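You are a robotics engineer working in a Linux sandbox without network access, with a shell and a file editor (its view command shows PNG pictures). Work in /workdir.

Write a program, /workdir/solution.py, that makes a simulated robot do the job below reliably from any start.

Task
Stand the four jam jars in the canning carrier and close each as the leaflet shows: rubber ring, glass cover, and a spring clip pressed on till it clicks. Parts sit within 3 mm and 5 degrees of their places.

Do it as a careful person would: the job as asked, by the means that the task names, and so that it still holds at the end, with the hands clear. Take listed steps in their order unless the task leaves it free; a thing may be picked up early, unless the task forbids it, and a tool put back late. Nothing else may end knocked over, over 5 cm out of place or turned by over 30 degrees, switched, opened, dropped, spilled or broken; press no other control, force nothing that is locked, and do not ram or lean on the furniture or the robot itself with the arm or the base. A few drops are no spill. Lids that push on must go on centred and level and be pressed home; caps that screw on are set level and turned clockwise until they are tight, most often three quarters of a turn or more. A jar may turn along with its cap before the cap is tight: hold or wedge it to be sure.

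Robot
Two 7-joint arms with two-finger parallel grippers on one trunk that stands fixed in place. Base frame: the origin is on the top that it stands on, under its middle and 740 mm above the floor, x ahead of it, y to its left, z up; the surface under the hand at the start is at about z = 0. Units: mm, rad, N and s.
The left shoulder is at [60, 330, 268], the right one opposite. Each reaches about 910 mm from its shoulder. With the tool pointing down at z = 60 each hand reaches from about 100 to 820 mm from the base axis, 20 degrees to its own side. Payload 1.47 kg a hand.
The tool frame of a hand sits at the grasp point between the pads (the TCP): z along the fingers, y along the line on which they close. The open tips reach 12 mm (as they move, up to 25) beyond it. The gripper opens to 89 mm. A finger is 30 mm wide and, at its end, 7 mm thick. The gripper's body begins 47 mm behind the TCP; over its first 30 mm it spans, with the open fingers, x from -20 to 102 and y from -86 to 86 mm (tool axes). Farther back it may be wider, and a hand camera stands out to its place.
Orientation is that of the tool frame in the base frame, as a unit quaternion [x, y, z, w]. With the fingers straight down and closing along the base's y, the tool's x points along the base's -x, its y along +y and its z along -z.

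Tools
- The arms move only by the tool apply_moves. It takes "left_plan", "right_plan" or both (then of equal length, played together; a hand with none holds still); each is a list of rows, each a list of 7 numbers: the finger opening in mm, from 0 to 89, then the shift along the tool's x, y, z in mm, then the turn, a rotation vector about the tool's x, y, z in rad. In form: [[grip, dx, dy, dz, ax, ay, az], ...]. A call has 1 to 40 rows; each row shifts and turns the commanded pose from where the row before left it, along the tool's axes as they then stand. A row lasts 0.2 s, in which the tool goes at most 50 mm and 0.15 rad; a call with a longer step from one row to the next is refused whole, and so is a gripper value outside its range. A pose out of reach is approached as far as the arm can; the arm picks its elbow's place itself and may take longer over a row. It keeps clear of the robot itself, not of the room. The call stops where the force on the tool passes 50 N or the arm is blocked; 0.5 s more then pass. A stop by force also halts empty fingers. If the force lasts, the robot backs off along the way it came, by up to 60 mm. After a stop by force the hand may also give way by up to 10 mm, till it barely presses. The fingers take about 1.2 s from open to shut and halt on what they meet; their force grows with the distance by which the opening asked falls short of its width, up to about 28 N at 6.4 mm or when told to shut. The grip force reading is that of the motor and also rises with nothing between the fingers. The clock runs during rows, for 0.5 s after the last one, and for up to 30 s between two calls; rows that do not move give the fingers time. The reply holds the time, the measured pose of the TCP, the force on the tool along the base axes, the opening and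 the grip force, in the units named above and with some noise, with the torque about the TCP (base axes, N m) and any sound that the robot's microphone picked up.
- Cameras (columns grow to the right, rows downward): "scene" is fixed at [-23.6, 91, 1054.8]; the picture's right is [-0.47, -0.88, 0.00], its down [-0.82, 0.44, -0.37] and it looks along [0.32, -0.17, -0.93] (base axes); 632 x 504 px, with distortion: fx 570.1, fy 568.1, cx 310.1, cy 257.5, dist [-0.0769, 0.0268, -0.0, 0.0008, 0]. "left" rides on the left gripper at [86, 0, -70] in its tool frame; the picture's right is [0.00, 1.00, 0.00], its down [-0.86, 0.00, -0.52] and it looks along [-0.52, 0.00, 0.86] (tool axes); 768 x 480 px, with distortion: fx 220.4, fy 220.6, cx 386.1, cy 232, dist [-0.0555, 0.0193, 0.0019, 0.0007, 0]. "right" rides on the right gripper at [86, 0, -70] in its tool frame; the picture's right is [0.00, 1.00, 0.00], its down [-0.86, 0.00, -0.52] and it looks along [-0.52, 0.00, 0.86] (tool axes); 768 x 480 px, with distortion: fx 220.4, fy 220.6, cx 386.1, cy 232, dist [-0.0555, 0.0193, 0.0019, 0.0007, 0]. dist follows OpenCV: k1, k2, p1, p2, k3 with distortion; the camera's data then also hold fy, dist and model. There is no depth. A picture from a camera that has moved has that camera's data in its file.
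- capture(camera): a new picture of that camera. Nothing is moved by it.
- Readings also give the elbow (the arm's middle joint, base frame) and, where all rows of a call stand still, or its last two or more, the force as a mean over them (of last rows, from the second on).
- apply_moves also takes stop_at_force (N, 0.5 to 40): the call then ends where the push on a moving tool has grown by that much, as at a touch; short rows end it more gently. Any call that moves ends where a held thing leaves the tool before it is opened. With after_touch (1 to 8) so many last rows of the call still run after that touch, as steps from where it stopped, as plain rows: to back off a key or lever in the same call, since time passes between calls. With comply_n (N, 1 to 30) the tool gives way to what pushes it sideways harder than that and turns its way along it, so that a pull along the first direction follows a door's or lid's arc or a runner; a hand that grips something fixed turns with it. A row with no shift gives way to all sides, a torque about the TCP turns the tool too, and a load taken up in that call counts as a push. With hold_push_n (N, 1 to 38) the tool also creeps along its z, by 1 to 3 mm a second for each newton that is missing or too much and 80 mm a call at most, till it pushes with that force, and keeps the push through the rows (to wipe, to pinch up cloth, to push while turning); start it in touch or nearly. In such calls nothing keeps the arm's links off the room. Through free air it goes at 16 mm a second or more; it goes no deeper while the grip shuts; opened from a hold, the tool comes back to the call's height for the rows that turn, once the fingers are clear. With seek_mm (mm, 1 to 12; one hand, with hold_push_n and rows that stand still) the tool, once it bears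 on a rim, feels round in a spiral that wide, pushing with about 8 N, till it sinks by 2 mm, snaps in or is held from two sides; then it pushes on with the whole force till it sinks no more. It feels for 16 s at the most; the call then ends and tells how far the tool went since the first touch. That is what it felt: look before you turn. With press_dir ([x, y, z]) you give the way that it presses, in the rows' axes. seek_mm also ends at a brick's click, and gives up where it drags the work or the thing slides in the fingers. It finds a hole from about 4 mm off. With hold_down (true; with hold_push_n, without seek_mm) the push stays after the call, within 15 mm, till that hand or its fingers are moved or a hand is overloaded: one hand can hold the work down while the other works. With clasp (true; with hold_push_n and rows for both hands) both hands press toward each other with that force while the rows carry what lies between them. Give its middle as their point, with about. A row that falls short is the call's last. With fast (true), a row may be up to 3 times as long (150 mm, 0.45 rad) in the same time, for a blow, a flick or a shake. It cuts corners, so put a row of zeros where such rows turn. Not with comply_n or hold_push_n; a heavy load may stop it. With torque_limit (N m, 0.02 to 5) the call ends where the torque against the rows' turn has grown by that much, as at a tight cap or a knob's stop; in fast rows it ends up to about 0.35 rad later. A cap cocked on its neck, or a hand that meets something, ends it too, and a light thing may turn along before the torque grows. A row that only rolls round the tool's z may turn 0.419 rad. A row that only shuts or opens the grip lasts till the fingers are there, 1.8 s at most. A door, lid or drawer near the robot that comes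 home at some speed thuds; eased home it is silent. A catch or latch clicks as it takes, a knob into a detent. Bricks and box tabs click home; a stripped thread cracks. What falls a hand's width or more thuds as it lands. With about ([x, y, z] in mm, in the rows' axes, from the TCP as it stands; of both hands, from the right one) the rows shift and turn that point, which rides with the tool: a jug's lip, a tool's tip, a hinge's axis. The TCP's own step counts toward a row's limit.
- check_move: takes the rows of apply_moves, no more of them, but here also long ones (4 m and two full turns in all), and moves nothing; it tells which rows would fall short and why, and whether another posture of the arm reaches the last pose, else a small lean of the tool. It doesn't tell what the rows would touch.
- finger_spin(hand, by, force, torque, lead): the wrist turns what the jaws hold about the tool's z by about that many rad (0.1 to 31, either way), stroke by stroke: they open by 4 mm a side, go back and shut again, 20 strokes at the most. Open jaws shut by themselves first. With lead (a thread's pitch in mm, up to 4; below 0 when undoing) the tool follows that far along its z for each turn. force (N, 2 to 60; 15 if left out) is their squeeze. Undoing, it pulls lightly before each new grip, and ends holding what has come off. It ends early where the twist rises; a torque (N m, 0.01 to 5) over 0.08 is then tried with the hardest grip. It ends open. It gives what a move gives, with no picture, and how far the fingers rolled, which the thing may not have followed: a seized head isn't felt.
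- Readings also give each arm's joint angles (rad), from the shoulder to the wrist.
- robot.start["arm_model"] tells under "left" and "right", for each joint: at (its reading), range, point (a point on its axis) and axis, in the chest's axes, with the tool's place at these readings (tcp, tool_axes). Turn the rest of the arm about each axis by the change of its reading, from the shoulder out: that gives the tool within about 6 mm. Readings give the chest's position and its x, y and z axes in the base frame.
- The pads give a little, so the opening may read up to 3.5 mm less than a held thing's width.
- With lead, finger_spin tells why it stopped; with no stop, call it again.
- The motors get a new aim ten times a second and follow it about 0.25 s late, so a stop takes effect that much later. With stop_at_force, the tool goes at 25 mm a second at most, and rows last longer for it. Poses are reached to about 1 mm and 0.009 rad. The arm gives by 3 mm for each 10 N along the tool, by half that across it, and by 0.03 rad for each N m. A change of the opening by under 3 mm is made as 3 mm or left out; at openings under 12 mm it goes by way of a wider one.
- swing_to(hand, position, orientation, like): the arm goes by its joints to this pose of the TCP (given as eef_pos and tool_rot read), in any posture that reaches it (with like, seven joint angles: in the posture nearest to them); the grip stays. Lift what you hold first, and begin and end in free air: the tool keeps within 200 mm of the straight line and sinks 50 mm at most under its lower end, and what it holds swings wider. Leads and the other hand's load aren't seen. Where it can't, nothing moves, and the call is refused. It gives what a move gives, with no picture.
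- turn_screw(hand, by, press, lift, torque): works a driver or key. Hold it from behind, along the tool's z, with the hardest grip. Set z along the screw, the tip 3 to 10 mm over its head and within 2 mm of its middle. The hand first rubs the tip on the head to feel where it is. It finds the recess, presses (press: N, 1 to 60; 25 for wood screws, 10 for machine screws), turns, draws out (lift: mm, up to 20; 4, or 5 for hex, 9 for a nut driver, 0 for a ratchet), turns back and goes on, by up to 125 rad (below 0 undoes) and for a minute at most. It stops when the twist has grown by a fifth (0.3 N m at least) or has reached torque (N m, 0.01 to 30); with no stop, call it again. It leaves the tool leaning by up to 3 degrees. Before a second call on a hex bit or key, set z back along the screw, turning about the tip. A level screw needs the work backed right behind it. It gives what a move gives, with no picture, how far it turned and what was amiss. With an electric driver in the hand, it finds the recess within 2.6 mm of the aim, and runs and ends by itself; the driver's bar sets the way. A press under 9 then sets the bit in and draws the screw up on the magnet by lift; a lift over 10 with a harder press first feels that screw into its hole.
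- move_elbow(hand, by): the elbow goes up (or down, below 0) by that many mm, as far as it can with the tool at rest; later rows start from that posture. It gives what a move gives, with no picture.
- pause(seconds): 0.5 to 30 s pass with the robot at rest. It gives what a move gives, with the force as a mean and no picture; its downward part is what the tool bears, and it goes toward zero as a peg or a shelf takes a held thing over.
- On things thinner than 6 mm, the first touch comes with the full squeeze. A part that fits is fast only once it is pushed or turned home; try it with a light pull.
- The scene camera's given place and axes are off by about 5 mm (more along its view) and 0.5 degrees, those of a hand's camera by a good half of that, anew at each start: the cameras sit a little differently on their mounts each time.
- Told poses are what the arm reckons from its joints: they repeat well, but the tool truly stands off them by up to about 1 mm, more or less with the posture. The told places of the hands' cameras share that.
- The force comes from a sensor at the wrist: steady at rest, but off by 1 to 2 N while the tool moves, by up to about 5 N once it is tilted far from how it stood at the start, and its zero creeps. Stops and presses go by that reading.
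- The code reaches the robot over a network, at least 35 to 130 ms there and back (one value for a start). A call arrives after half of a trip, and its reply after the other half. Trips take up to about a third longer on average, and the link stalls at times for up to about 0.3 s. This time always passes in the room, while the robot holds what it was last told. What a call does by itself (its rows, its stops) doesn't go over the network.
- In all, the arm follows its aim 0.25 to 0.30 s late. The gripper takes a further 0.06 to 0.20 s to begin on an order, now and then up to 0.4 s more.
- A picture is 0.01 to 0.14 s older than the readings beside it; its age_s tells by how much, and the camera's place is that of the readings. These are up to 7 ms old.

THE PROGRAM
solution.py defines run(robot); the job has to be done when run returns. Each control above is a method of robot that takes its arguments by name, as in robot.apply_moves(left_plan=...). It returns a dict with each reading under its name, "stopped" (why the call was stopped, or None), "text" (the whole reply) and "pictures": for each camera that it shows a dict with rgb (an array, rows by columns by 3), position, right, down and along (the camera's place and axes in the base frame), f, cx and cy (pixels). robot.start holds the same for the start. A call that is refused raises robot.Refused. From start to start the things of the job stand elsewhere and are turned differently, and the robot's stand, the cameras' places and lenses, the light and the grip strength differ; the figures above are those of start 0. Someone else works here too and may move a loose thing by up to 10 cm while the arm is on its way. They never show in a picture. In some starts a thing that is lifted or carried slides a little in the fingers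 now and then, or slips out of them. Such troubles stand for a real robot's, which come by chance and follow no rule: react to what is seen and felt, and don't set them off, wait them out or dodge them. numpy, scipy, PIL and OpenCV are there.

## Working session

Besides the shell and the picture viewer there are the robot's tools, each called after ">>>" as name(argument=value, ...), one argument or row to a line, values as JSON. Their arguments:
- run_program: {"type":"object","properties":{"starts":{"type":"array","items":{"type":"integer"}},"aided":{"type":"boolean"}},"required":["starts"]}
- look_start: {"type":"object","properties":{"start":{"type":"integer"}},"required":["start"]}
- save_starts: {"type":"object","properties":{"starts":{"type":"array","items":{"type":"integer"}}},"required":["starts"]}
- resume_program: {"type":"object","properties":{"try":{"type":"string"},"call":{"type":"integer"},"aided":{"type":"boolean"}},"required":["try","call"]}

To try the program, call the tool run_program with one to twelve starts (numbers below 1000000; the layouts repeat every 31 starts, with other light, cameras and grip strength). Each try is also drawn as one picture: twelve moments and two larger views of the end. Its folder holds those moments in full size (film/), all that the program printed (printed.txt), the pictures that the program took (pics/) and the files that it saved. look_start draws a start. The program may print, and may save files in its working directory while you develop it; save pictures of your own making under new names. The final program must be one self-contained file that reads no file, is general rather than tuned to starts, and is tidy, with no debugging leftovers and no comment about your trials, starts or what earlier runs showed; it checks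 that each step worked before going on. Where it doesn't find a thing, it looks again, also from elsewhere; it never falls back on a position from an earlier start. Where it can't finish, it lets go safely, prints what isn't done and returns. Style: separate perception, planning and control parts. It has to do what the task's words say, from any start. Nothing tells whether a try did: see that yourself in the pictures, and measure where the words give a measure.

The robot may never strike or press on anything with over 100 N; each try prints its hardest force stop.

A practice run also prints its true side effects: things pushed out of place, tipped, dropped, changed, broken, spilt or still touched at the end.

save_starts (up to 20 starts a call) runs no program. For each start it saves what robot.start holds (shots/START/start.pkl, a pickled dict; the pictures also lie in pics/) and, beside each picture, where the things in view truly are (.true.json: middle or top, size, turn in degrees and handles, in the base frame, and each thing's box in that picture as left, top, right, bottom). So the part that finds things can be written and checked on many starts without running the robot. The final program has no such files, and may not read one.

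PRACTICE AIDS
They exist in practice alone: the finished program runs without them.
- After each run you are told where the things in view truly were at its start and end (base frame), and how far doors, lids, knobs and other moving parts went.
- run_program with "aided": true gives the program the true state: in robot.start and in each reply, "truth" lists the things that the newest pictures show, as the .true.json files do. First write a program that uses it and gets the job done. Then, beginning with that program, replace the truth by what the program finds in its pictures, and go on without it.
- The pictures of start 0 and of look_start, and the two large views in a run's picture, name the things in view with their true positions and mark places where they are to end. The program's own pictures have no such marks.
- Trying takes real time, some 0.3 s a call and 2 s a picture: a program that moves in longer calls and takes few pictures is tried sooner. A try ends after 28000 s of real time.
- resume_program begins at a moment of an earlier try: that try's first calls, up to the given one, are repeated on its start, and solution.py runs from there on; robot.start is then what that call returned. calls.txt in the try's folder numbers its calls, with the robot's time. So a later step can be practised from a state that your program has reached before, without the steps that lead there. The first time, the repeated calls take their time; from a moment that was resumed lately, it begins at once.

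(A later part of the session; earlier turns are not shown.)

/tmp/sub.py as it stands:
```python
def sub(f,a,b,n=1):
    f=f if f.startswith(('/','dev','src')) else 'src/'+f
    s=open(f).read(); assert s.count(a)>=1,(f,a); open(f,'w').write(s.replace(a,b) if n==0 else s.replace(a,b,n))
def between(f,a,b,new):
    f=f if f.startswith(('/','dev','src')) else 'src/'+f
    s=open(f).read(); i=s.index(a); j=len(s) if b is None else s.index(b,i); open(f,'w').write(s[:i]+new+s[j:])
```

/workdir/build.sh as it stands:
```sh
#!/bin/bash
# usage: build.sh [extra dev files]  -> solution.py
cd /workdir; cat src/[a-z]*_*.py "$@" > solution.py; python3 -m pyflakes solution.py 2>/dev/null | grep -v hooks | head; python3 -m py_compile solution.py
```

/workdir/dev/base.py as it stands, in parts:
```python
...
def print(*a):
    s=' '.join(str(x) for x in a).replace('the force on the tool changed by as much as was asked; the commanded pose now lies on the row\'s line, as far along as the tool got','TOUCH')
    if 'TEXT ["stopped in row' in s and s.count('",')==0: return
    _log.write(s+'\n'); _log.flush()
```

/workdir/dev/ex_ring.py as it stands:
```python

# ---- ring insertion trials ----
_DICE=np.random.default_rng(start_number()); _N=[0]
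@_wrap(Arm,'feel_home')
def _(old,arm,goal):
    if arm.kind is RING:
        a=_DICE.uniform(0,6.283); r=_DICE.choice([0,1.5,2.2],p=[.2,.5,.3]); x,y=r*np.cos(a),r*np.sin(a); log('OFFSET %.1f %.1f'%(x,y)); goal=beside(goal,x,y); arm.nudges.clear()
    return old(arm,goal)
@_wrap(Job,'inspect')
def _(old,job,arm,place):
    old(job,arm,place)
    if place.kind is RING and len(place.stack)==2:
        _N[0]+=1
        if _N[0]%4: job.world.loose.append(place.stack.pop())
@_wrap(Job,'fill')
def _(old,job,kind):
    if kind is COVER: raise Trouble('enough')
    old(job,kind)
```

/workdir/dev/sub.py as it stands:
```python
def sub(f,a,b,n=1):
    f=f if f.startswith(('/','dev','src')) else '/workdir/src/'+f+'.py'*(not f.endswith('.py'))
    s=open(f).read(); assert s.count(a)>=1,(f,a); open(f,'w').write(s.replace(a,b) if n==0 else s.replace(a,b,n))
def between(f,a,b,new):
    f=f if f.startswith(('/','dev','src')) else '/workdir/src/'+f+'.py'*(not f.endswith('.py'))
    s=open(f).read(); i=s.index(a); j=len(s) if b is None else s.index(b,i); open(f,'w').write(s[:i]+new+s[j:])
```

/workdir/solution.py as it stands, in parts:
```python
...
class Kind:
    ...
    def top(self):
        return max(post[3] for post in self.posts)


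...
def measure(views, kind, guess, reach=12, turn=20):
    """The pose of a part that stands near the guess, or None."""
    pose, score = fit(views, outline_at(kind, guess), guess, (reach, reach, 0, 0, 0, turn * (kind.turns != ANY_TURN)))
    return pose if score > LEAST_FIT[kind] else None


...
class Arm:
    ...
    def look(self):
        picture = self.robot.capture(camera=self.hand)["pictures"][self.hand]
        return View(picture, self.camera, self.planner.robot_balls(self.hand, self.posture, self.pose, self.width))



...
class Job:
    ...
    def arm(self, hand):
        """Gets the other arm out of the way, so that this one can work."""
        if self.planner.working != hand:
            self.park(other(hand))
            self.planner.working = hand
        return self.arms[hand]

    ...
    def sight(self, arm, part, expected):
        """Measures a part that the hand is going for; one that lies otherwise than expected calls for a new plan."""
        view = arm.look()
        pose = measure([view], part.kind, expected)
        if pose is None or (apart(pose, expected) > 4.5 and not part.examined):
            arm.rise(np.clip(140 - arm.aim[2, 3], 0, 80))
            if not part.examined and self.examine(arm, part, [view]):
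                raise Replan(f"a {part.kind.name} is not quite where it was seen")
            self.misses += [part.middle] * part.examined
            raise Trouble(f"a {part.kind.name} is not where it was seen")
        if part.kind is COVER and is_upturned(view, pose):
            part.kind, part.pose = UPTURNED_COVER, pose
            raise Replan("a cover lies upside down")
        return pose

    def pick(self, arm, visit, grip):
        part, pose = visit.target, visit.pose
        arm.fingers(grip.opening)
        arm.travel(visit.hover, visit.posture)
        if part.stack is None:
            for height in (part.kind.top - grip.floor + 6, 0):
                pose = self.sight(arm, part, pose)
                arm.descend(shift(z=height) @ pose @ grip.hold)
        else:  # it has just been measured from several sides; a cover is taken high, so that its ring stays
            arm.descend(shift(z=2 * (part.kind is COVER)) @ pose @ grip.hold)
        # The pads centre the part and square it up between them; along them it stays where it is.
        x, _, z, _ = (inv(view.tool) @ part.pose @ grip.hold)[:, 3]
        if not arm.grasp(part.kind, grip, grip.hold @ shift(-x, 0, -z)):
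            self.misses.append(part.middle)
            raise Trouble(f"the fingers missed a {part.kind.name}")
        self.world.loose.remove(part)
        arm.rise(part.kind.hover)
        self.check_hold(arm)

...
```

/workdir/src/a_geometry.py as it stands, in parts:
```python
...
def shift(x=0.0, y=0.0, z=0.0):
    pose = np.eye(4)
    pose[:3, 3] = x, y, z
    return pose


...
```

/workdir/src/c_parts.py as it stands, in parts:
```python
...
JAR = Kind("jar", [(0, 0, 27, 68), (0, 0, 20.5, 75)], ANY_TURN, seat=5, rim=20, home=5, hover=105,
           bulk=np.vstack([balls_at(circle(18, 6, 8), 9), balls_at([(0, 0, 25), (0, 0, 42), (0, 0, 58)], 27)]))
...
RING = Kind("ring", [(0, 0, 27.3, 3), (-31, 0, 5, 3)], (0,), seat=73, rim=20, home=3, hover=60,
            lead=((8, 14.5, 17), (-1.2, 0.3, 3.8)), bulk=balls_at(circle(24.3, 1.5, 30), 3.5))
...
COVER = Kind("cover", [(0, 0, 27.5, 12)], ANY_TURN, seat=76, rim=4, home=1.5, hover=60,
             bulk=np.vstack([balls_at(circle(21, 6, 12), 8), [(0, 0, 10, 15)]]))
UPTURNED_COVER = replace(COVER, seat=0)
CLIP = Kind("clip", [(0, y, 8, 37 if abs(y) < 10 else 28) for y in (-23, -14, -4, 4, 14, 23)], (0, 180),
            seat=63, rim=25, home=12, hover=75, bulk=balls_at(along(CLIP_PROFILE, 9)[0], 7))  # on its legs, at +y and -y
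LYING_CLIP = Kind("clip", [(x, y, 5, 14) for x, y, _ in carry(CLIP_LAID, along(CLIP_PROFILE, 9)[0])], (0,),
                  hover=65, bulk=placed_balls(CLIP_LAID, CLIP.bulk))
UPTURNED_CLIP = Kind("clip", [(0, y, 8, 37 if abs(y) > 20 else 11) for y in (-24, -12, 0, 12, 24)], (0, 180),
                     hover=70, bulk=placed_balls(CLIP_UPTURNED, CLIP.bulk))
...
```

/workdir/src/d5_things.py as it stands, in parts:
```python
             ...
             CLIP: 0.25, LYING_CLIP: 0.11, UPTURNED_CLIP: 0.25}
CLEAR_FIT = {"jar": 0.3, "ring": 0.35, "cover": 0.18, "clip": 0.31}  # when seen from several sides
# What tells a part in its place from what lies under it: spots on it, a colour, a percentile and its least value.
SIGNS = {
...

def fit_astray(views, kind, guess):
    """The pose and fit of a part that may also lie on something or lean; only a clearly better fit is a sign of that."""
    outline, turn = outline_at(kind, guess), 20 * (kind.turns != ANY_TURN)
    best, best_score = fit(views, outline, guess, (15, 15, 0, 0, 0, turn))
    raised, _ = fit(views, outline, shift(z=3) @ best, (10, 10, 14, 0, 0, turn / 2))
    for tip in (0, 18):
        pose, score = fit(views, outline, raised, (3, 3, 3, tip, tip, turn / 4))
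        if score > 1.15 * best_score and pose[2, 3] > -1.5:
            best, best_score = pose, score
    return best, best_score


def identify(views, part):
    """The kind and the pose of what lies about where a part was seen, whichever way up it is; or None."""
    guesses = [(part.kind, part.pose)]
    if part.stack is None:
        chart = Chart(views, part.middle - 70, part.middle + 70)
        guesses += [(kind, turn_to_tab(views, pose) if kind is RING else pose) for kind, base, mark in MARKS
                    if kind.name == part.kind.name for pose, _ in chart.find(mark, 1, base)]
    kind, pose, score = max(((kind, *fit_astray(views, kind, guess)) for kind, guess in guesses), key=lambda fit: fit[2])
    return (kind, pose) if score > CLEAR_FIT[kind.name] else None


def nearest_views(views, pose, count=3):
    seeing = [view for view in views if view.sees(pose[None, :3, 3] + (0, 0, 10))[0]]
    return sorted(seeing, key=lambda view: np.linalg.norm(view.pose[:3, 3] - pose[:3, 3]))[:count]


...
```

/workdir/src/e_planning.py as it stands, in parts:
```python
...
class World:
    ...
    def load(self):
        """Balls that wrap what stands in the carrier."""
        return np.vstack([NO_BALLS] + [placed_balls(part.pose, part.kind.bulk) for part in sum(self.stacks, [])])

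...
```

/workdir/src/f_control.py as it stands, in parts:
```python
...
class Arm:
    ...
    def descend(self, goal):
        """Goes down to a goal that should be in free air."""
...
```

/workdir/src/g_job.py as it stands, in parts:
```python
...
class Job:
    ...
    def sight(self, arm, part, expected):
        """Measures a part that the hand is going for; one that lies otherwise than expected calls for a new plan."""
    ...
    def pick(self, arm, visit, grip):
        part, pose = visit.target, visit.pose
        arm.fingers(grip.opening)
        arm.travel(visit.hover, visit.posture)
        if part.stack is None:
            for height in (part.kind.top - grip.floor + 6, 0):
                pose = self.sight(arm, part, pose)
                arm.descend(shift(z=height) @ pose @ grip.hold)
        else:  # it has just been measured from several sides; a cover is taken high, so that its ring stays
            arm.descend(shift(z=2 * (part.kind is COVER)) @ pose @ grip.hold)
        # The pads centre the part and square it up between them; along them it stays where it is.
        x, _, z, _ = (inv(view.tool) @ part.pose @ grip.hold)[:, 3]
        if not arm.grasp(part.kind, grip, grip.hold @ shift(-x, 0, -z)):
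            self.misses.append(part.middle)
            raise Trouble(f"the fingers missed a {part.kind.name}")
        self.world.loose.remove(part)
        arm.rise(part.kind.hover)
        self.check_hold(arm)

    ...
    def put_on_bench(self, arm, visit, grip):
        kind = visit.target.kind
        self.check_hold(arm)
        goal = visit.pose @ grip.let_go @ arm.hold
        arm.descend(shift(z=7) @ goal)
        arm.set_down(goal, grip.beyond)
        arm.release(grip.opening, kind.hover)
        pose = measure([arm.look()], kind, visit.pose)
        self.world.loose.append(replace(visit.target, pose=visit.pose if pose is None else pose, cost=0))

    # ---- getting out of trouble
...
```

>>> run_program(
  starts=[166,157,161,159],
  aided=true,
)

```text
start 166: the program ran to its end; ended at 563 s after 325 calls; force stops 0; side effects: none; picture: runs/028_start166/film.png
truly, at the start (base frame, mm): canning carrier middle [330.0, -250.0, 33.0], turned -90.0 degrees; fresh jam jar middle [242.0, 207.0, 38.0], turned 75.0 degrees; rubber sealing ring middle [284.0, -457.0, 17.0], turned -87.0 degrees; glass cover middle [113.0, -17.0, 6.0], turned 134.0 degrees; fresh jam jar middle [519.0, 44.0, 38.0], turned 44.0 degrees; rubber sealing ring middle [281.0, -541.0, 17.0], turned -90.0 degrees; glass cover middle [398.0, 175.0, 6.0], turned -140.0 degrees; fresh jam jar middle [520.0, -92.0, 38.0], turned 162.0 degrees; rubber sealing ring middle [370.0, -455.0, 17.0], turned -90.0 degrees; glass cover middle [417.0, -93.0, 6.0], turned -86.0 degrees; fresh jam jar middle [496.0, -224.0, 38.0], turned -111.0 degrees; rubber sealing ring middle [370.0, -545.0, 17.0], turned -90.0 degrees; glass cover middle [316.0, -44.0, 6.0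], turned -137.0 degrees; spring clip middle [375.0, -664.0, 7.0], turned 152.0 degrees; spring clip middle [163.0, -312.0, 7.0], turned -89.0 degrees; spring clip middle [130.0, -596.0, 7.0], turned -67.0 degrees
truly, at the end (base frame, mm): canning carrier middle [330.0, -250.0, 33.0], turned -90.0 degrees; fresh jam jar middle [242.0, 207.0, 38.0], turned 75.0 degrees; rubber sealing ring middle [284.0, -457.0, 17.0], turned -87.0 degrees; glass cover middle [113.0, -17.0, 6.0], turned 134.0 degrees; fresh jam jar middle [519.0, 44.0, 38.0], turned 44.0 degrees; rubber sealing ring middle [281.0, -541.0, 17.0], turned -90.0 degrees; glass cover middle [398.0, 175.0, 6.0], turned -140.0 degrees; fresh jam jar middle [520.0, -92.0, 38.0], turned 162.0 degrees; rubber sealing ring middle [370.0, -455.0, 17.0], turned -90.0 degrees; glass cover middle [417.0, -93.0, 6.0], turned -86.0 degrees; fresh jam jar middle [496.0, -224.0, 38.0], turned -111.0 degrees; rubber sealing ring middle [370.0, -545.0, 17.0], turned -90.0 degrees; glass cover middle [316.0, -44.0, 6.0], turned -137.0 degrees; spring clip middle [375.0, -664.0, 7.0], turned 152.0 degrees; spring clip middle [163.0, -312.0, 7.0], turned -89.0 degrees; spring clip middle [130.0, -596.0, 7.0], turned -67.0 degrees
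ttr(cls,name,lambda *a,**k:f(old,*a,**k))
                                                          ~^^^^^^^^^^^^
  File "solution.py", line 2345, in _
    old(job,kind)
    ~~~^^^^^^^^^^
  File "solution.py", line 2134, in fill
    self.carry_out(move)
    ~~~~~~~~~~~~~~^^^^^^
  File "solution.py", line 2122, in carry_out
    self.pick(arm, move.pick, move.grip)
    ~~~~~~~~~^^^^^^^^^^^^^^^^^^^^^^^^^^^
  File "solution.py", line 1949, in pick
    x, _, z, _ = (inv(view.tool) @ part.pose @ grip.hold)[:, 3]
                      ^^^^
NameError: name 'view' is not defined. Did you mean: 'View'?

start 157: the program ran to its end; ended at 121 s after 70 calls; force stops 0; side effects: none; picture: runs/028_start157/film.png
truly, at the start (base frame, mm): canning carrier middle [284.0, 26.0, 33.0], turned -147.0 degrees; fresh jam jar middle [209.0, 423.0, 38.0], turned 106.0 degrees; rubber sealing ring middle [287.0, -170.0, 17.0], turned -91.0 degrees; glass cover middle [499.0, 180.0, 6.0], turned 43.0 degrees; fresh jam jar middle [482.0, 346.0, 38.0], turned 169.0 degrees; rubber sealing ring middle [281.0, -244.0, 17.0], turned -89.0 degrees; glass cover middle [282.0, 529.0, 6.0], turned -80.0 degrees; fresh jam jar middle [370.0, 253.0, 38.0], turned 62.0 degrees; rubber sealing ring middle [370.0, -155.0, 17.0], turned -90.0 degrees; glass cover middle [192.0, 253.0, 6.0], turned -173.0 degrees; fresh jam jar middle [348.0, 347.0, 38.0], turned 36.0 degrees; rubber sealing ring middle [369.0, -240.0, 17.0], turned -92.0 degrees; glass cover middle [505.0, 71.0, 6.0], turned -32.0 degrees; spring clip middle [579.0, -169.0, 7.0], turned 19.0 degrees; spring clip middle [460.0, -397.0, 7.0], turned 176.0 degrees; spring clip middle [490.0, -37.0, 7.0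], turned 87.0 degrees
truly, at the end (base frame, mm): canning carrier middle [284.0, 26.0, 33.0], turned -147.0 degrees; fresh jam jar middle [209.0, 423.0, 38.0], turned 106.0 degrees; rubber sealing ring middle [287.0, -170.0, 17.0], turned -91.0 degrees; glass cover middle [499.0, 180.0, 6.0], turned 43.0 degrees; fresh jam jar middle [482.0, 346.0, 38.0], turned 169.0 degrees; rubber sealing ring middle [281.0, -244.0, 17.0], turned -89.0 degrees; glass cover middle [282.0, 529.0, 6.0], turned -80.0 degrees; fresh jam jar middle [370.0, 253.0, 38.0], turned 62.0 degrees; rubber sealing ring middle [370.0, -155.0, 17.0], turned -90.0 degrees; glass cover middle [192.0, 253.0, 6.0], turned -173.0 degrees; fresh jam jar middle [348.0, 347.0, 38.0], turned 36.0 degrees; rubber sealing ring middle [369.0, -240.0, 17.0], turned -92.0 degrees; glass cover middle [505.0, 71.0, 6.0], turned -32.0 degrees; spring clip middle [579.0, -169.0, 7.0], turned 19.0 degrees; spring clip middle [460.0, -397.0, 7.0], turned 176.0 degrees; spring clip middle [490.0, -37.0, 7.0], turned 87.0 degrees
ttr(cls,name,lambda *a,**k:f(old,*a,**k))
                                                          ~^^^^^^^^^^^^
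  File "solution.py", line 2345, in _
    old(job,kind)
    ~~~^^^^^^^^^^
  File "solution.py", line 2134, in fill
    self.carry_out(move)
    ~~~~~~~~~~~~~~^^^^^^
  File "solution.py", line 2122, in carry_out
    self.pick(arm, move.pick, move.grip)
    ~~~~~~~~~^^^^^^^^^^^^^^^^^^^^^^^^^^^
  File "solution.py", line 1949, in pick
    x, _, z, _ = (inv(view.tool) @ part.pose @ grip.hold)[:, 3]
                      ^^^^
NameError: name 'view' is not defined. Did you mean: 'View'?

start 161: the program ran to its end; ended at 150 s after 87 calls; force stops 0; side effects: none; picture: runs/028_start161/film.png
truly, at the start (base frame, mm): canning carrier middle [264.0, -265.0, 33.0], turned -8.0 degrees; fresh jam jar middle [273.0, -98.0, 38.0], turned 53.0 degrees; rubber sealing ring middle [284.0, -461.0, 17.0], turned -94.0 degrees; glass cover middle [617.0, -47.0, 6.0], turned -56.0 degrees; fresh jam jar middle [414.0, 116.0, 38.0], turned 164.0 degrees; rubber sealing ring middle [280.0, -545.0, 17.0], turned -90.0 degrees; glass cover middle [207.0, 207.0, 6.0], turned 48.0 degrees; fresh jam jar middle [433.0, -139.0, 38.0], turned -84.0 degrees; rubber sealing ring middle [370.0, -455.0, 17.0], turned -90.0 degrees; glass cover middle [305.0, 77.0, 6.0], turned 30.0 degrees; fresh jam jar middle [462.0, 5.0, 38.0], turned 12.0 degrees; rubber sealing ring middle [370.0, -545.0, 17.0], turned -90.0 degrees; glass cover middle [105.0, 31.0, 6.0], turned -56.0 degrees; spring clip middle [485.0, -451.0, 7.0], turned -160.0 degrees; spring clip middle [497.0, -574.0, 7.0], turned -98.0 degrees; spring clip middle [448.0, -280.0, 7.0], turned -85.0 degrees
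truly, at the end (base frame, mm): canning carrier middle [264.0, -265.0, 33.0], turned -8.0 degrees; fresh jam jar middle [273.0, -98.0, 38.0], turned 53.0 degrees; rubber sealing ring middle [284.0, -461.0, 17.0], turned -94.0 degrees; glass cover middle [617.0, -47.0, 6.0], turned -56.0 degrees; fresh jam jar middle [414.0, 116.0, 38.0], turned 164.0 degrees; rubber sealing ring middle [280.0, -545.0, 17.0], turned -90.0 degrees; glass cover middle [207.0, 207.0, 6.0], turned 48.0 degrees; fresh jam jar middle [433.0, -139.0, 38.0], turned -84.0 degrees; rubber sealing ring middle [370.0, -455.0, 17.0], turned -90.0 degrees; glass cover middle [305.0, 77.0, 6.0], turned 30.0 degrees; fresh jam jar middle [462.0, 5.0, 38.0], turned 12.0 degrees; rubber sealing ring middle [370.0, -545.0, 17.0], turned -90.0 degrees; glass cover middle [105.0, 31.0, 6.0], turned -56.0 degrees; spring clip middle [485.0, -451.0, 7.0], turned -160.0 degrees; spring clip middle [497.0, -574.0, 7.0], turned -98.0 degrees; spring clip middle [448.0, -280.0, 7.0], turned -85.0 degrees
ttr(cls,name,lambda *a,**k:f(old,*a,**k))
                                                          ~^^^^^^^^^^^^
  File "solution.py", line 2345, in _
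    old(job,kind)
    ~~~^^^^^^^^^^
  File "solution.py", line 2134, in fill
    self.carry_out(move)
    ~~~~~~~~~~~~~~^^^^^^
  File "solution.py", line 2122, in carry_out
    self.pick(arm, move.pick, move.grip)
    ~~~~~~~~~^^^^^^^^^^^^^^^^^^^^^^^^^^^
  File "solution.py", line 1949, in pick
    x, _, z, _ = (inv(view.tool) @ part.pose @ grip.hold)[:, 3]
                      ^^^^
NameError: name 'view' is not defined. Did you mean: 'View'?

start 159: the program ran to its end; ended at 120 s after 70 calls; force stops 0; side effects: none; picture: runs/028_start159/film.png
truly, at the start (base frame, mm): canning carrier middle [285.0, -80.0, 33.0], turned 95.0 degrees; fresh jam jar middle [105.0, 203.0, 38.0], turned 175.0 degrees; rubber sealing ring middle [285.0, -263.0, 17.0], turned -97.0 degrees; glass cover middle [247.0, 322.0, 6.0], turned 171.0 degrees; fresh jam jar middle [532.0, 285.0, 38.0], turned 133.0 degrees; rubber sealing ring middle [280.0, -342.0, 17.0], turned -89.0 degrees; glass cover middle [182.0, 95.0, 6.0], turned 15.0 degrees; fresh jam jar middle [515.0, 130.0, 38.0], turned -87.0 degrees; rubber sealing ring middle [369.0, -258.0, 17.0], turned -91.0 degrees; glass cover middle [482.0, -89.0, 6.0], turned -89.0 degrees; fresh jam jar middle [302.0, 119.0, 38.0], turned 179.0 degrees; rubber sealing ring middle [370.0, -345.0, 17.0], turned -90.0 degrees; glass cover middle [298.0, 406.0, 6.0], turned 148.0 degrees; spring clip middle [566.0, -376.0, 7.0], turned 88.0 degrees; spring clip middle [501.0, -465.0, 7.0], turned 163.0 degrees; spring clip middle [178.0, -512.0, 7.0], turned -25.0 degrees
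truly, at the end (base frame, mm): canning carrier middle [285.0, -80.0, 33.0], turned 95.0 degrees; fresh jam jar middle [105.0, 203.0, 38.0], turned 175.0 degrees; rubber sealing ring middle [285.0, -263.0, 17.0], turned -97.0 degrees; glass cover middle [247.0, 322.0, 6.0], turned 171.0 degrees; fresh jam jar middle [532.0, 285.0, 38.0], turned 133.0 degrees; rubber sealing ring middle [280.0, -342.0, 17.0], turned -89.0 degrees; glass cover middle [182.0, 95.0, 6.0], turned 15.0 degrees; fresh jam jar middle [515.0, 130.0, 38.0], turned -87.0 degrees; rubber sealing ring middle [369.0, -258.0, 17.0], turned -91.0 degrees; glass cover middle [482.0, -89.0, 6.0], turned -89.0 degrees; fresh jam jar middle [302.0, 119.0, 38.0], turned 179.0 degrees; rubber sealing ring middle [370.0, -345.0, 17.0], turned -90.0 degrees; glass cover middle [298.0, 406.0, 6.0], turned 148.0 degrees; spring clip middle [566.0, -376.0, 7.0], turned 88.0 degrees; spring clip middle [501.0, -465.0, 7.0], turned 163.0 degrees; spring clip middle [178.0, -512.0, 7.0], turned -25.0 degrees
ttr(cls,name,lambda *a,**k:f(old,*a,**k))
                                                          ~^^^^^^^^^^^^
  File "solution.py", line 2345, in _
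    old(job,kind)
    ~~~^^^^^^^^^^
  File "solution.py", line 2134, in fill
    self.carry_out(move)
    ~~~~~~~~~~~~~~^^^^^^
  File "solution.py", line 2122, in carry_out
    self.pick(arm, move.pick, move.grip)
    ~~~~~~~~~^^^^^^^^^^^^^^^^^^^^^^^^^^^
  File "solution.py", line 1949, in pick
    x, _, z, _ = (inv(view.tool) @ part.pose @ grip.hold)[:, 3]
                      ^^^^
NameError: name 'view' is not defined. Did you mean: 'View'?
```

```bash
cd /workdir; cat > /tmp/ed.py <<'E'
exec(open('/workdir/dev/sub.py').read())
sub('g_job','''        # The pads centre''','''        view = arm.look()
        closer = measure([view], part.kind, pose, reach=2, turn=3)
        part.pose = pose if closer is None else closer
        # The pads centre''')
E
python3 /tmp/ed.py; cat > dev/undef.py <<'E'
import symtable,builtins,sys
src=open('/workdir/solution.py').read(); top=symtable.symtable(src,'s','exec')
known={s.get_name() for s in top.get_symbols() if s.is_assigned() or s.is_imported() or s.is_namespace()}|set(dir(builtins))|{'SPY'}
def walk(t):
    for s in t.get_symbols():
        if s.is_global() and s.is_referenced() and s.get_name() not in known: print('UNDEFINED',s.get_name(),'in',t.get_name(),t.get_lineno())
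    for c in t.get_children(): walk(c)
walk(top)
E
sed -i 's#python3 -m pyflakes solution.py 2>/dev/null | grep -v hooks | head;#python3 dev/undef.py;#' build.sh; ./build.sh dev/hooks.py dev/live.py dev/ex_ring.py; ./ov '028*' | cut -c1-700; grep STOCK runs/028_start166/log.txt | cut -c1-600
```

```text
UNDEFINED self in top 255
028_start157 ('121.1', '160') jaL <77 Traceback (most recent call last):> END
028_start159 ('120.3', '160') jaL <77 Traceback (most recent call last):> END
028_start161 ('150.0', '194') <86 ex lying_clip[496,-574]->lying_clip> jaL <103 Traceback (most recent call last):> END
028_start166 ('562.9', '615') <89 ex lying_clip[378,-664]->lying_clip> clR30> <124 ex lying_clip[163,-313]->nothing> <125 a clip is not where it was seen> <229 ex lying_clip[377,-663]->lying_clip> <243 ex clip[361,-855]->nothing> <257 ex clip[426,-855]->nothing> <271 ex clip[509,-855]->nothing> <272 short> <341 ex clip[242,826]->nothing> <356 ex clip[539,438]->nothing> <382 ex clip[319,818]->nothing> <400 ex clip[727,-839]->nothing> <427 ex clip[170,887]->nothing> <428 short> jaL <442 Traceback (most recent call last):> END
STOCK True [('jar', 519, 45, 0, 0), ('jar', 519, -91, 0, 0), ('jar', 495, -222, 0, 0), ('jar', 242, 207, 0, 0), ('ring', 376, -544, 15, -1), ('ring', 286, -540, 15, -2), ('ring', 375, -454, 15, -1), ('ring', 289, -457, 15, 3), ('cover', 397, 175, 0, 0), ('cover', 415, -92, 0, 0), ('cover', 314, -43, 0, 0), ('cover', 112, -18, 0, 0), ('clip', 490, -340, 0, -114), ('clip', 132, -596, 0, 24), ('clip', 163, -313, 0, 1), ('clip', 375, -664, 0, -118)] carrier [329.93, -249.31] 90.05 leaflet [594.31, -123.84]
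STOCK False [('jar', 519, 45, 0, 0), ('jar', 519, -91, 0, 0), ('jar', 495, -222, 0, 0), ('jar', 242, 207, 0, 0), ('ring', 376, -543, 15, 0), ('ring', 286, -539, 15, -1), ('ring', 375, -454, 15, 0), ('ring', 289, -457, 15, 2), ('cover', 397, 174, 0, 0), ('cover', 415, -92, 0, 0), ('cover', 314, -43, 0, 0), ('cover', 112, -18, 0, 0), ('clip', 490, -340, 0, -115), ('clip', 132, -595, 0, 23), ('clip', 374, -664, 0, -118)] carrier [330.03, -249.76] 90.27 leaflet [594.31, -123.84]
STOCK False [('jar', 519, 44, 0, 0), ('jar', 519, -92, 0, 0), ('jar', 496, -223, 0, 0), ('jar', 242, 207, 0, 0), ('ring', 374, -545, 15, 0), ('ring', 285, -541, 15, 1), ('ring', 287, -458, 15, 3), ('ring', 374, -455, 15, 0), ('cover', 397, 175, 0, 0), ('cover', 416, -93, 0, 0), ('cover', 314, -43, 0, 0), ('cover', 113, -17, 0, 0), ('clip', 130, -597, 0, 23), ('clip', 490, -341, 0, -115), ('clip', 375, -664, 0, -120)] carrier [330.03, -249.76] 90.27 leaflet [594.31, -123.84]
```

```bash
cd /workdir; sed -i "s/not in known:/not in known and t.get_name()!='top':/" dev/undef.py; ./lg 028_start166 90 126 150; python3 dev/show.py 028_start166 2>&1 | tail -3; sed -n 1,30p dev/show.py
```

```text
STOCK True [('jar',519,45,0,0),('jar',519,-91,0,0),('jar',495,-222,0,0),('jar',242,207,0,0),('ring',376,-544,15,-1),('ring',286,-540,15,-2),('ring',37
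MOVE right clip [181,-312,0] -> spot [205,-105,0] tilt 30 w 61 cost 12.05 cpu 7.29
81 a r [398.1,-624,134.4] F [-0.2,-0.1,-0.3] w76 
82 swing r [165.3,-312.5,92.6] F [-0.2,-0.6,-0.4] w76 dq 0.01 
83 a r [165.9,-312.5,92.9] F [0.1,-0.5,-0.5] w76 
84 cap
 see clip s 0.34 d [-1,0.9,0] [0,-0.3] err [-1.2,0.1,0] yaw -0 tilt 90
85 a r [165.1,-311.9,45.6] F [-0.1,-0.5,-0.5] w76   aim [0.1,-0.1,0.1] 0.1
86 cap
 see clip s 0.11 d [1.1,-2.2,0] [0,-4.3] err [0,-0.6,0] yaw -4 tilt 90
87 a r [164.8,-312,125.1] F [-0.4,-0.1,-0.9] w76   aim [-0.2,-0.2,-0.4] 0.14
88 swing r [377.8,-320.1,134.3] F [-0.3,-0.1,-0.5] w76 dq 0.02 
89 a r [377.3,-320.2,134.3] F [-0.4,-0.1,-0.3] w76 
90 cap
91 swing r [340.7,-283.5,134.1] F [-0.1,-0.1,-0.4] w76 dq 0.00 
92 a r [341,-283.5,134.2] F [-0.2,-0.2,-0.5] w76 
93 cap
94 swing r [363.6,-236.2,134.6] F [-0.2,-0.1,-0.5] w76 dq 0.02 
95 a r [363.6,-236.5,134.5] F [0,0,-0.4] w76 
96 cap
 see clip s 0.19 d [0.1,-0.4,0] [0,-0.9] err [0,-1,0] yaw -1 tilt 90
 wide clip s 0.2 d [1.9,0.4,-1.5] [0,0.5] err [1.9,-0.7,1.5] yaw -0 tilt 90
 hand clip s 0.2 d [0,0,0] [0,0] err [1.9,-0.7,1.5] yaw -0 tilt 90
 tip clip s 0.21 d [0.1,0,0.2] [-0.8,-0.6] err [1.9,-0.5,1.5] yaw -1 tilt 90
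 see clip s 0.17 d [-10,-3.3,0] [0,-9.7] err [0,-0.9,0] yaw -1 tilt 90
 wide clip s 0.2 d [1.9,0.5,-1.5] [0,0.6] err [1.9,-0.6,1.5] yaw -0 tilt 90
 hand clip s 0.2 d [0,0,0] [0,0] err [1.9,-0.6,1.5] yaw -0 tilt 90
 tip clip s 0.21 d [-0.2,-0.1,0.1] [-1.4,-0.8] err [1.6,-0.6,1.2] yaw -1 tilt 90
 see clip s 0.18 d [3.2,-6.6,0] [0,-1.3] err [-13.1,-32.3,11.5] yaw 28 tilt 90
 wide clip s 0.19 d [0.1,1.1,-4.4] [0,0.9] err [-14.2,-32.7,10.1] yaw 29 tilt 90
 hand clip s 0.19 d [-0.1,0.1,-0.1] [0,0.2] err [-14.2,-32.8,10] yaw 29 tilt 90
 tip clip s 0.19 d [1,-0.1,-0.2] [-2.4,-0.5] err [-14.4,-32.5,9.9] yaw 28 tilt 90
EXAM LYING_CLIP [163,-313] -> nothing
TROUBLE a clip is not where it was seen
97 a r [363.6,-236.5,134.5] F [-0.3,0,-0.4] w76 
    grid(ims,min(len(ims),int(1450/ims[0].shape[1])),'a.png')
                                   ~~~^^^
IndexError: list index out of range
"show.py run n1 n2 ... : pictures of capture calls with the fitted outlines (n or a-b; -r raw)"
exec(open('/workdir/dev/env.py').read())
ims=[]; raw='-r' in sys.argv; args=[a for a in sys.argv[1:] if a[0]!='-']; half=int(os.environ.get('HALF',70)); f=float(os.environ.get('F',2))
for a in args:
    if 'start' in a: r=Run(a); N=pickle.load(open(f'/workdir/runs/{a}/notes.pkl','rb')); continue
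    lo,hi=map(int,(a.split('-')*2)[:2])
    for i,rec in enumerate(r.R):
        if lo<=rec['n']<=hi:
            v=r.view(rec); ns=[n for n in N if n['rec']==i and n['what'] not in ('tip ','wide')]
            cs=[v.project(carry(n['pose'],(SEATED_OUTLINES if n.get('seated') else OUTLINES)[globals()[n['kind']]][:,:3])).mean(0) for n in ns if n['kind']!='CARRIER' or len(ns)==1]
            c=(np.mean(cs,0) if cs else np.array([386.,240])).round()
            im=zoom(cv2.getRectSubPix(v.bgr,(2*half+1,2*half+1),tuple(map(float,c))),f); im=(255*(im/255.)**0.75).astype(np.uint8)
            for n in ns*(not raw):
                g=Gauge(v,(SEATED_OUTLINES if n.get('seated') else OUTLINES)[globals()[n['kind']]],n['pose'],1e-4); P=v.project(carry(n['pose'],g.inner[::2]))
                for p in ((P-c+half+0.5)*f-0.5): cv2.circle(im,(int(p[0]*16),int(p[1]*16)),12,(0,255,255) if n['what']=='hand' else (0,255,0),-1,cv2.LINE_AA,4)
            cv2.putText(im,'%s:%d'%(r.name.split('start')[1],rec['n']),(3,12),0,0.45,(255,255,255)); ims.append(im)
grid(ims,min(len(ims),int(1450/ims[0].shape[1])),'a.png')
```

```bash
cd /workdir; HALF=100 F=1.8 python3 dev/show.py -r 028_start166 84 86 90 96
```

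```text
(no output)
```

View /workdir/view/a.png

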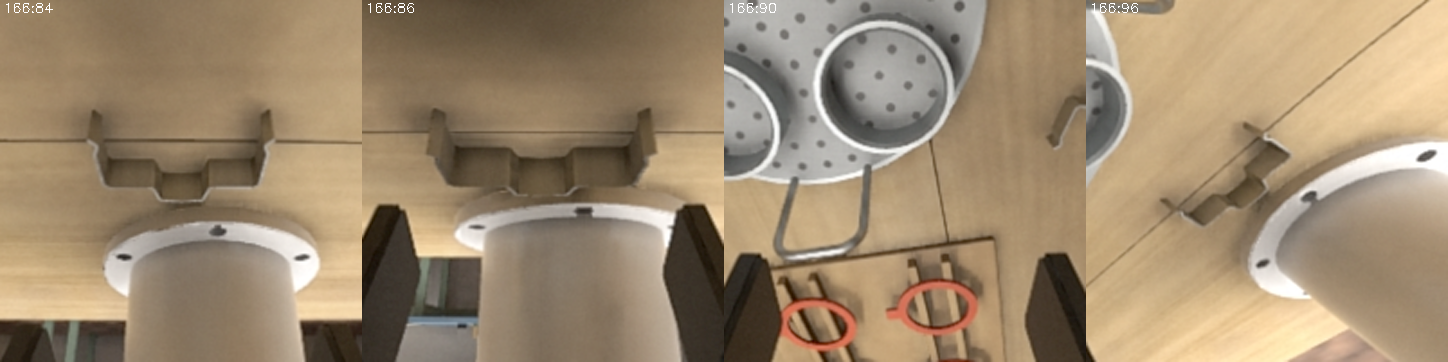

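```bash
cd /workdir; cat > /tmp/t.py <<'E'
import glob,pickle,numpy as np,re
from collections import defaultdict
S=defaultdict(list)
for f in sorted(glob.glob('/workdir/runs/02[3-8]*/notes.pkl')):
    for n in pickle.load(open(f,'rb')):
        if n['what']!='see ' or n['truth'] is None or n['kind']=='CARRIER': continue
        c={'LYING_CLIP':(-18.5,0,7),'CLIP':(0,0,18.5),'UPTURNED_CLIP':(0,0,18.5),'JAR':(0,0,37.5),'RING':(-4,0,1.5)}.get(n['kind'],(0,0,6))
        p=n['pose'][:3,:3]@c+n['pose'][:3,3]; ok=np.linalg.norm((p-n['truth']['centre'])[:2])<4
        if n['leeway'][0]>=8: S[n['kind'],n['seated'],'multi' if n['leeway'][0]==15 else 'one' if n['nv']==1 else 'few',bool(ok)].append(n['score'])
for k in sorted(S): v=np.sort(S[k]); print(k,len(v),'low',v[:7].round(2),'med %.2f'%np.median(v),'high',v[-5:].round(2))
E
python3 /tmp/t.py
```

```text
('CLIP', False, 'few', False) 32 low [0.21 0.23 0.23 0.24 0.24 0.24 0.24] med 0.27 high [0.33 0.33 0.34 0.34 0.34]
('CLIP', False, 'few', True) 3 low [0.4  0.42 0.47] med 0.42 high [0.4  0.42 0.47]
('CLIP', False, 'multi', False) 110 low [0.   0.04 0.04 0.05 0.06 0.06 0.09] med 0.21 high [0.46 0.46 0.46 0.48 0.48]
('CLIP', False, 'multi', True) 6 low [0.32 0.32 0.33 0.35 0.42 0.43] med 0.34 high [0.32 0.33 0.35 0.42 0.43]
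('CLIP', False, 'one', False) 103 low [0.32 0.33 0.33 0.34 0.34 0.35 0.35] med 0.46 high [0.55 0.55 0.56 0.57 0.59]
('CLIP', False, 'one', True) 270 low [0.31 0.32 0.32 0.33 0.33 0.33 0.34] med 0.45 high [0.55 0.55 0.56 0.56 0.6 ]
('COVER', False, 'multi', False) 6 low [-0.01  0.    0.01  0.01  0.01  0.03] med 0.01 high [0.   0.01 0.01 0.01 0.03]
('COVER', False, 'multi', True) 1 low [0.38] med 0.38 high [0.38]
('COVER', False, 'one', False) 2 low [-0.    0.01] med 0.00 high [-0.    0.01]
('COVER', False, 'one', True) 291 low [0.25 0.27 0.28 0.28 0.28 0.28 0.29] med 0.33 high [0.39 0.39 0.39 0.41 0.42]
('COVER', True, 'few', False) 17 low [-0.03 -0.02 -0.01 -0.   -0.   -0.    0.01] med 0.01 high [0.02 0.02 0.02 0.03 0.03]
('COVER', True, 'few', True) 9 low [0.2  0.24 0.24 0.27 0.28 0.28 0.29] med 0.28 high [0.28 0.28 0.29 0.29 0.3 ]
('COVER', True, 'one', True) 136 low [0.19 0.21 0.21 0.22 0.22 0.23 0.23] med 0.31 high [0.39 0.39 0.41 0.41 0.44]
('JAR', False, 'multi', False) 11 low [0.04 0.05 0.06 0.08 0.09 0.11 0.11] med 0.11 high [0.11 0.14 0.16 0.26 0.26]
('JAR', False, 'multi', True) 11 low [0.32 0.32 0.32 0.33 0.37 0.37 0.45] med 0.37 high [0.45 0.46 0.46 0.47 0.48]
('JAR', False, 'one', False) 9 low [0.06 0.07 0.08 0.09 0.13 0.14 0.15] med 0.13 high [0.13 0.14 0.15 0.18 0.19]
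('JAR', False, 'one', True) 342 low [0.34 0.34 0.34 0.34 0.36 0.36 0.37] med 0.49 high [0.59 0.59 0.6  0.6  0.66]
('JAR', True, 'few', False) 4 low [0.15 0.21 0.31 0.31] med 0.26 high [0.15 0.21 0.31 0.31]
('JAR', True, 'few', True) 5 low [0.36 0.38 0.39 0.45 0.45] med 0.39 high [0.36 0.38 0.39 0.45 0.45]
('JAR', True, 'one', False) 1 low [0.33] med 0.33 high [0.33]
('JAR', True, 'one', True) 163 low [0.33 0.33 0.34 0.34 0.34 0.35 0.35] med 0.48 high [0.56 0.56 0.57 0.57 0.57]
('LYING_CLIP', False, 'multi', False) 89 low [0.   0.   0.01 0.01 0.01 0.01 0.01] med 0.03 high [0.41 0.44 0.44 0.45 0.46]
('LYING_CLIP', False, 'multi', True) 68 low [0.17 0.19 0.42 0.42 0.42 0.44 0.44] med 0.47 high [0.51 0.51 0.52 0.52 0.53]
('LYING_CLIP', False, 'one', False) 85 low [0.16 0.23 0.24 0.25 0.25 0.27 0.29] med 0.49 high [0.6  0.6  0.6  0.62 0.63]
('LYING_CLIP', False, 'one', True) 311 low [0.11 0.11 0.13 0.13 0.16 0.17 0.17] med 0.51 high [0.62 0.62 0.63 0.63 0.64]
('RING', False, 'multi', False) 3 low [0.14 0.15 0.2 ] med 0.15 high [0.14 0.15 0.2 ]
('RING', False, 'multi', True) 14 low [0.19 0.2  0.46 0.46 0.49 0.49 0.49] med 0.49 high [0.5  0.5  0.5  0.51 0.52]
('RING', False, 'one', False) 4 low [0.39 0.39 0.42 0.42] med 0.40 high [0.39 0.39 0.42 0.42]
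('RING', False, 'one', True) 334 low [0.37 0.37 0.41 0.43 0.43 0.44 0.44] med 0.54 high [0.61 0.62 0.62 0.62 0.63]
('RING', True, 'few', False) 35 low [0.04 0.04 0.04 0.05 0.06 0.06 0.06] med 0.09 high [0.11 0.11 0.11 0.12 0.12]
('RING', True, 'few', True) 10 low [0.18 0.42 0.46 0.47 0.47 0.48 0.49] med 0.48 high [0.48 0.49 0.51 0.51 0.51]
('RING', True, 'multi', True) 4 low [0.35 0.4  0.41 0.41] med 0.40 high [0.35 0.4  0.41 0.41]
('RING', True, 'one', False) 6 low [0.2  0.23 0.24 0.24 0.24 0.24] med 0.24 high [0.23 0.24 0.24 0.24 0.24]
('RING', True, 'one', True) 167 low [0.2  0.23 0.33 0.33 0.33 0.33 0.34] med 0.55 high [0.58 0.58 0.58 0.59 0.59]
('UPTURNED_CLIP', False, 'multi', False) 91 low [0.   0.12 0.13 0.13 0.15 0.16 0.16] med 0.23 high [0.36 0.36 0.41 0.5  0.51]
('UPTURNED_CLIP', False, 'multi', True) 11 low [0.28 0.44 0.44 0.44 0.44 0.44 0.45] med 0.44 high [0.45 0.45 0.46 0.46 0.46]
('UPTURNED_CLIP', False, 'one', False) 14 low [0.19 0.19 0.19 0.19 0.19 0.2  0.2 ] med 0.20 high [0.22 0.22 0.24 0.57 0.6 ]
('UPTURNED_CLIP', False, 'one', True) 2 low [0.5  0.55] med 0.52 high [0.5  0.55]
```

```bash
cd /workdir; cat >> /tmp/t.py <<'E'
print(np.sort(S['LYING_CLIP',False,'multi',False]).round(2)[45:])
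print(np.sort(S['LYING_CLIP',False,'one',True]).round(2)[:25])
E
python3 /tmp/t.py | tail -8 | tail -6 | cut -c1-400; cat > /tmp/ed.py <<'E'
exec(open('/workdir/dev/sub.py').read())
sub('d5_things','''CLEAR_FIT = {"jar": 0.3, "ring": 0.35, "cover": 0.18, "clip": 0.31}  # when seen from several sides
''','''CLEAR_FIT = {JAR: 0.3, RING: 0.35, COVER: 0.18, UPTURNED_COVER: 0.18,
             CLIP: 0.31, LYING_CLIP: 0.17, UPTURNED_CLIP: 0.31}  # when seen from several sides
''')
between('d5_things','    kind, pose, score = max(((kind, *fit_astray','\n\n\ndef nearest_views','''    fits = sorted(((kind, *fit_astray(views, kind, guess)) for kind, guess in guesses), key=lambda found: -found[2])
    return next(((kind, pose) for kind, pose, score in fits if score > CLEAR_FIT[kind]), None)''')
between('g_job','        if part.stack is None:\n            for height','        # The pads centre','''        if part.stack is None:  # a part in the carrier has just been measured from several sides
            pose = self.sight(arm, part, pose)
            arm.descend(shift(z=part.kind.top - grip.floor + 6) @ pose @ grip.hold)
            pose = refine([arm.look()], part.kind, pose, reach=12, turn=20)
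        over_ring = 2 * (part.kind is COVER and part.stack is not None)
        arm.descend(shift(z=over_ring) @ pose @ grip.hold)
        view = arm.look()
        part.pose = refine([view], part.kind, pose, reach=2, turn=3)
''')
sub('d5_things','''def fit_astray(''','''def refine(views, kind, pose, **leeway):
    """The pose of a part as measured anew; the old one if the views show too little."""
    measured = measure(views, kind, pose, **leeway)
    return pose if measured is None else measured


def fit_astray(''')
sub('g_job','''        pose = measure([arm.look()], kind, visit.pose)
        self.world.loose.append(replace(visit.target, pose=visit.pose if pose is None else pose, cost=0))
''','''        self.world.loose.append(replace(visit.target, pose=refine([arm.look()], kind, visit.pose), cost=0))
''')
sub('g_job','part.kind, pose, reach=12, turn=20)','part.kind, pose, reach=5, turn=8)')
E
python3 /tmp/ed.py; grep -rn CLEAR_FIT src dev/live.py | cut -c1-100; ./build.sh dev/hooks.py dev/live.py dev/ex_ring.py; sed -n '/    def sight(/,/    def check_hold/p' src/g_job.py
```

```text
[0.03 0.03 0.03 0.03 0.03 0.03 0.04 0.04 0.04 0.04 0.04 0.04 0.04 0.04
 0.04 0.04 0.05 0.05 0.05 0.05 0.05 0.06 0.06 0.07 0.07 0.07 0.07 0.07
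 0.07 0.07 0.08 0.08 0.09 0.09 0.38 0.38 0.4  0.4  0.4  0.41 0.44 0.44
 0.45 0.46]
[0.11 0.11 0.13 0.13 0.16 0.17 0.17 0.17 0.18 0.19 0.2  0.2  0.21 0.22
 0.22 0.22 0.23 0.23 0.23 0.24 0.26 0.26 0.29 0.29 0.3 ]
src/d5_things.py:8:CLEAR_FIT = {JAR: 0.3, RING: 0.35, COVER: 0.18, UPTURNED_COVER: 0.18,
src/d5_things.py:56:    return next(((kind, pose) for kind, pose, score in fits if score > CLEAR_FIT
    def sight(self, arm, part, expected):
        """Measures a part that the hand is going for; one that lies otherwise than expected calls for a new plan."""
        view = arm.look()
        pose = measure([view], part.kind, expected)
        if pose is None or (apart(pose, expected) > 4.5 and not part.examined):
            arm.rise(np.clip(140 - arm.aim[2, 3], 0, 80))
            if not part.examined and self.examine(arm, part, [view]):
                raise Replan(f"a {part.kind.name} is not quite where it was seen")
            self.misses += [part.middle] * part.examined
            raise Trouble(f"a {part.kind.name} is not where it was seen")
        if part.kind is COVER and is_upturned(view, pose):
            part.kind, part.pose = UPTURNED_COVER, pose
            raise Replan("a cover lies upside down")
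        return pose

    def pick(self, arm, visit, grip):
        part, pose = visit.target, visit.pose
        arm.fingers(grip.opening)
        arm.travel(visit.hover, visit.posture)
        if part.stack is None:  # a part in the carrier has just been measured from several sides
            pose = self.sight(arm, part, pose)
            arm.descend(shift(z=part.kind.top - grip.floor + 6) @ pose @ grip.hold)
            pose = refine([arm.look()], part.kind, pose, reach=5, turn=8)
        over_ring = 2 * (part.kind is COVER and part.stack is not None)
        arm.descend(shift(z=over_ring) @ pose @ grip.hold)
        view = arm.look()
        part.pose = refine([view], part.kind, pose, reach=2, turn=3)
        # The pads centre the part and square it up between them; along them it stays where it is.
        x, _, z, _ = (inv(view.tool) @ part.pose @ grip.hold)[:, 3]
        if not arm.grasp(part.kind, grip, grip.hold @ shift(-x, 0, -z)):
            self.misses.append(part.middle)
            raise Trouble(f"the fingers missed a {part.kind.name}")
        self.world.loose.remove(part)
        arm.rise(part.kind.hover)
        self.check_hold(arm)

    def check_hold(self, arm):
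```

```bash
cd /workdir; cat > /tmp/ed.py <<'E'
exec(open('/workdir/dev/sub.py').read())
sub('d5_things','LYING_CLIP: 0.17','LYING_CLIP: 0.14')
sub('g_job','def sight(self, arm, part, expected):','def sight(self, arm, part, expected, again=False):')
sub('g_job','pose = measure([view], part.kind, expected)','pose = (refine if again else measure)([view], part.kind, expected)')
sub('g_job','pose = refine([arm.look()], part.kind, pose, reach=5, turn=8)','pose = self.sight(arm, part, pose, again=True)')
E
python3 /tmp/ed.py; ./build.sh dev/hooks.py dev/live.py dev/ex_ring.py
```

```text
(no output)
```

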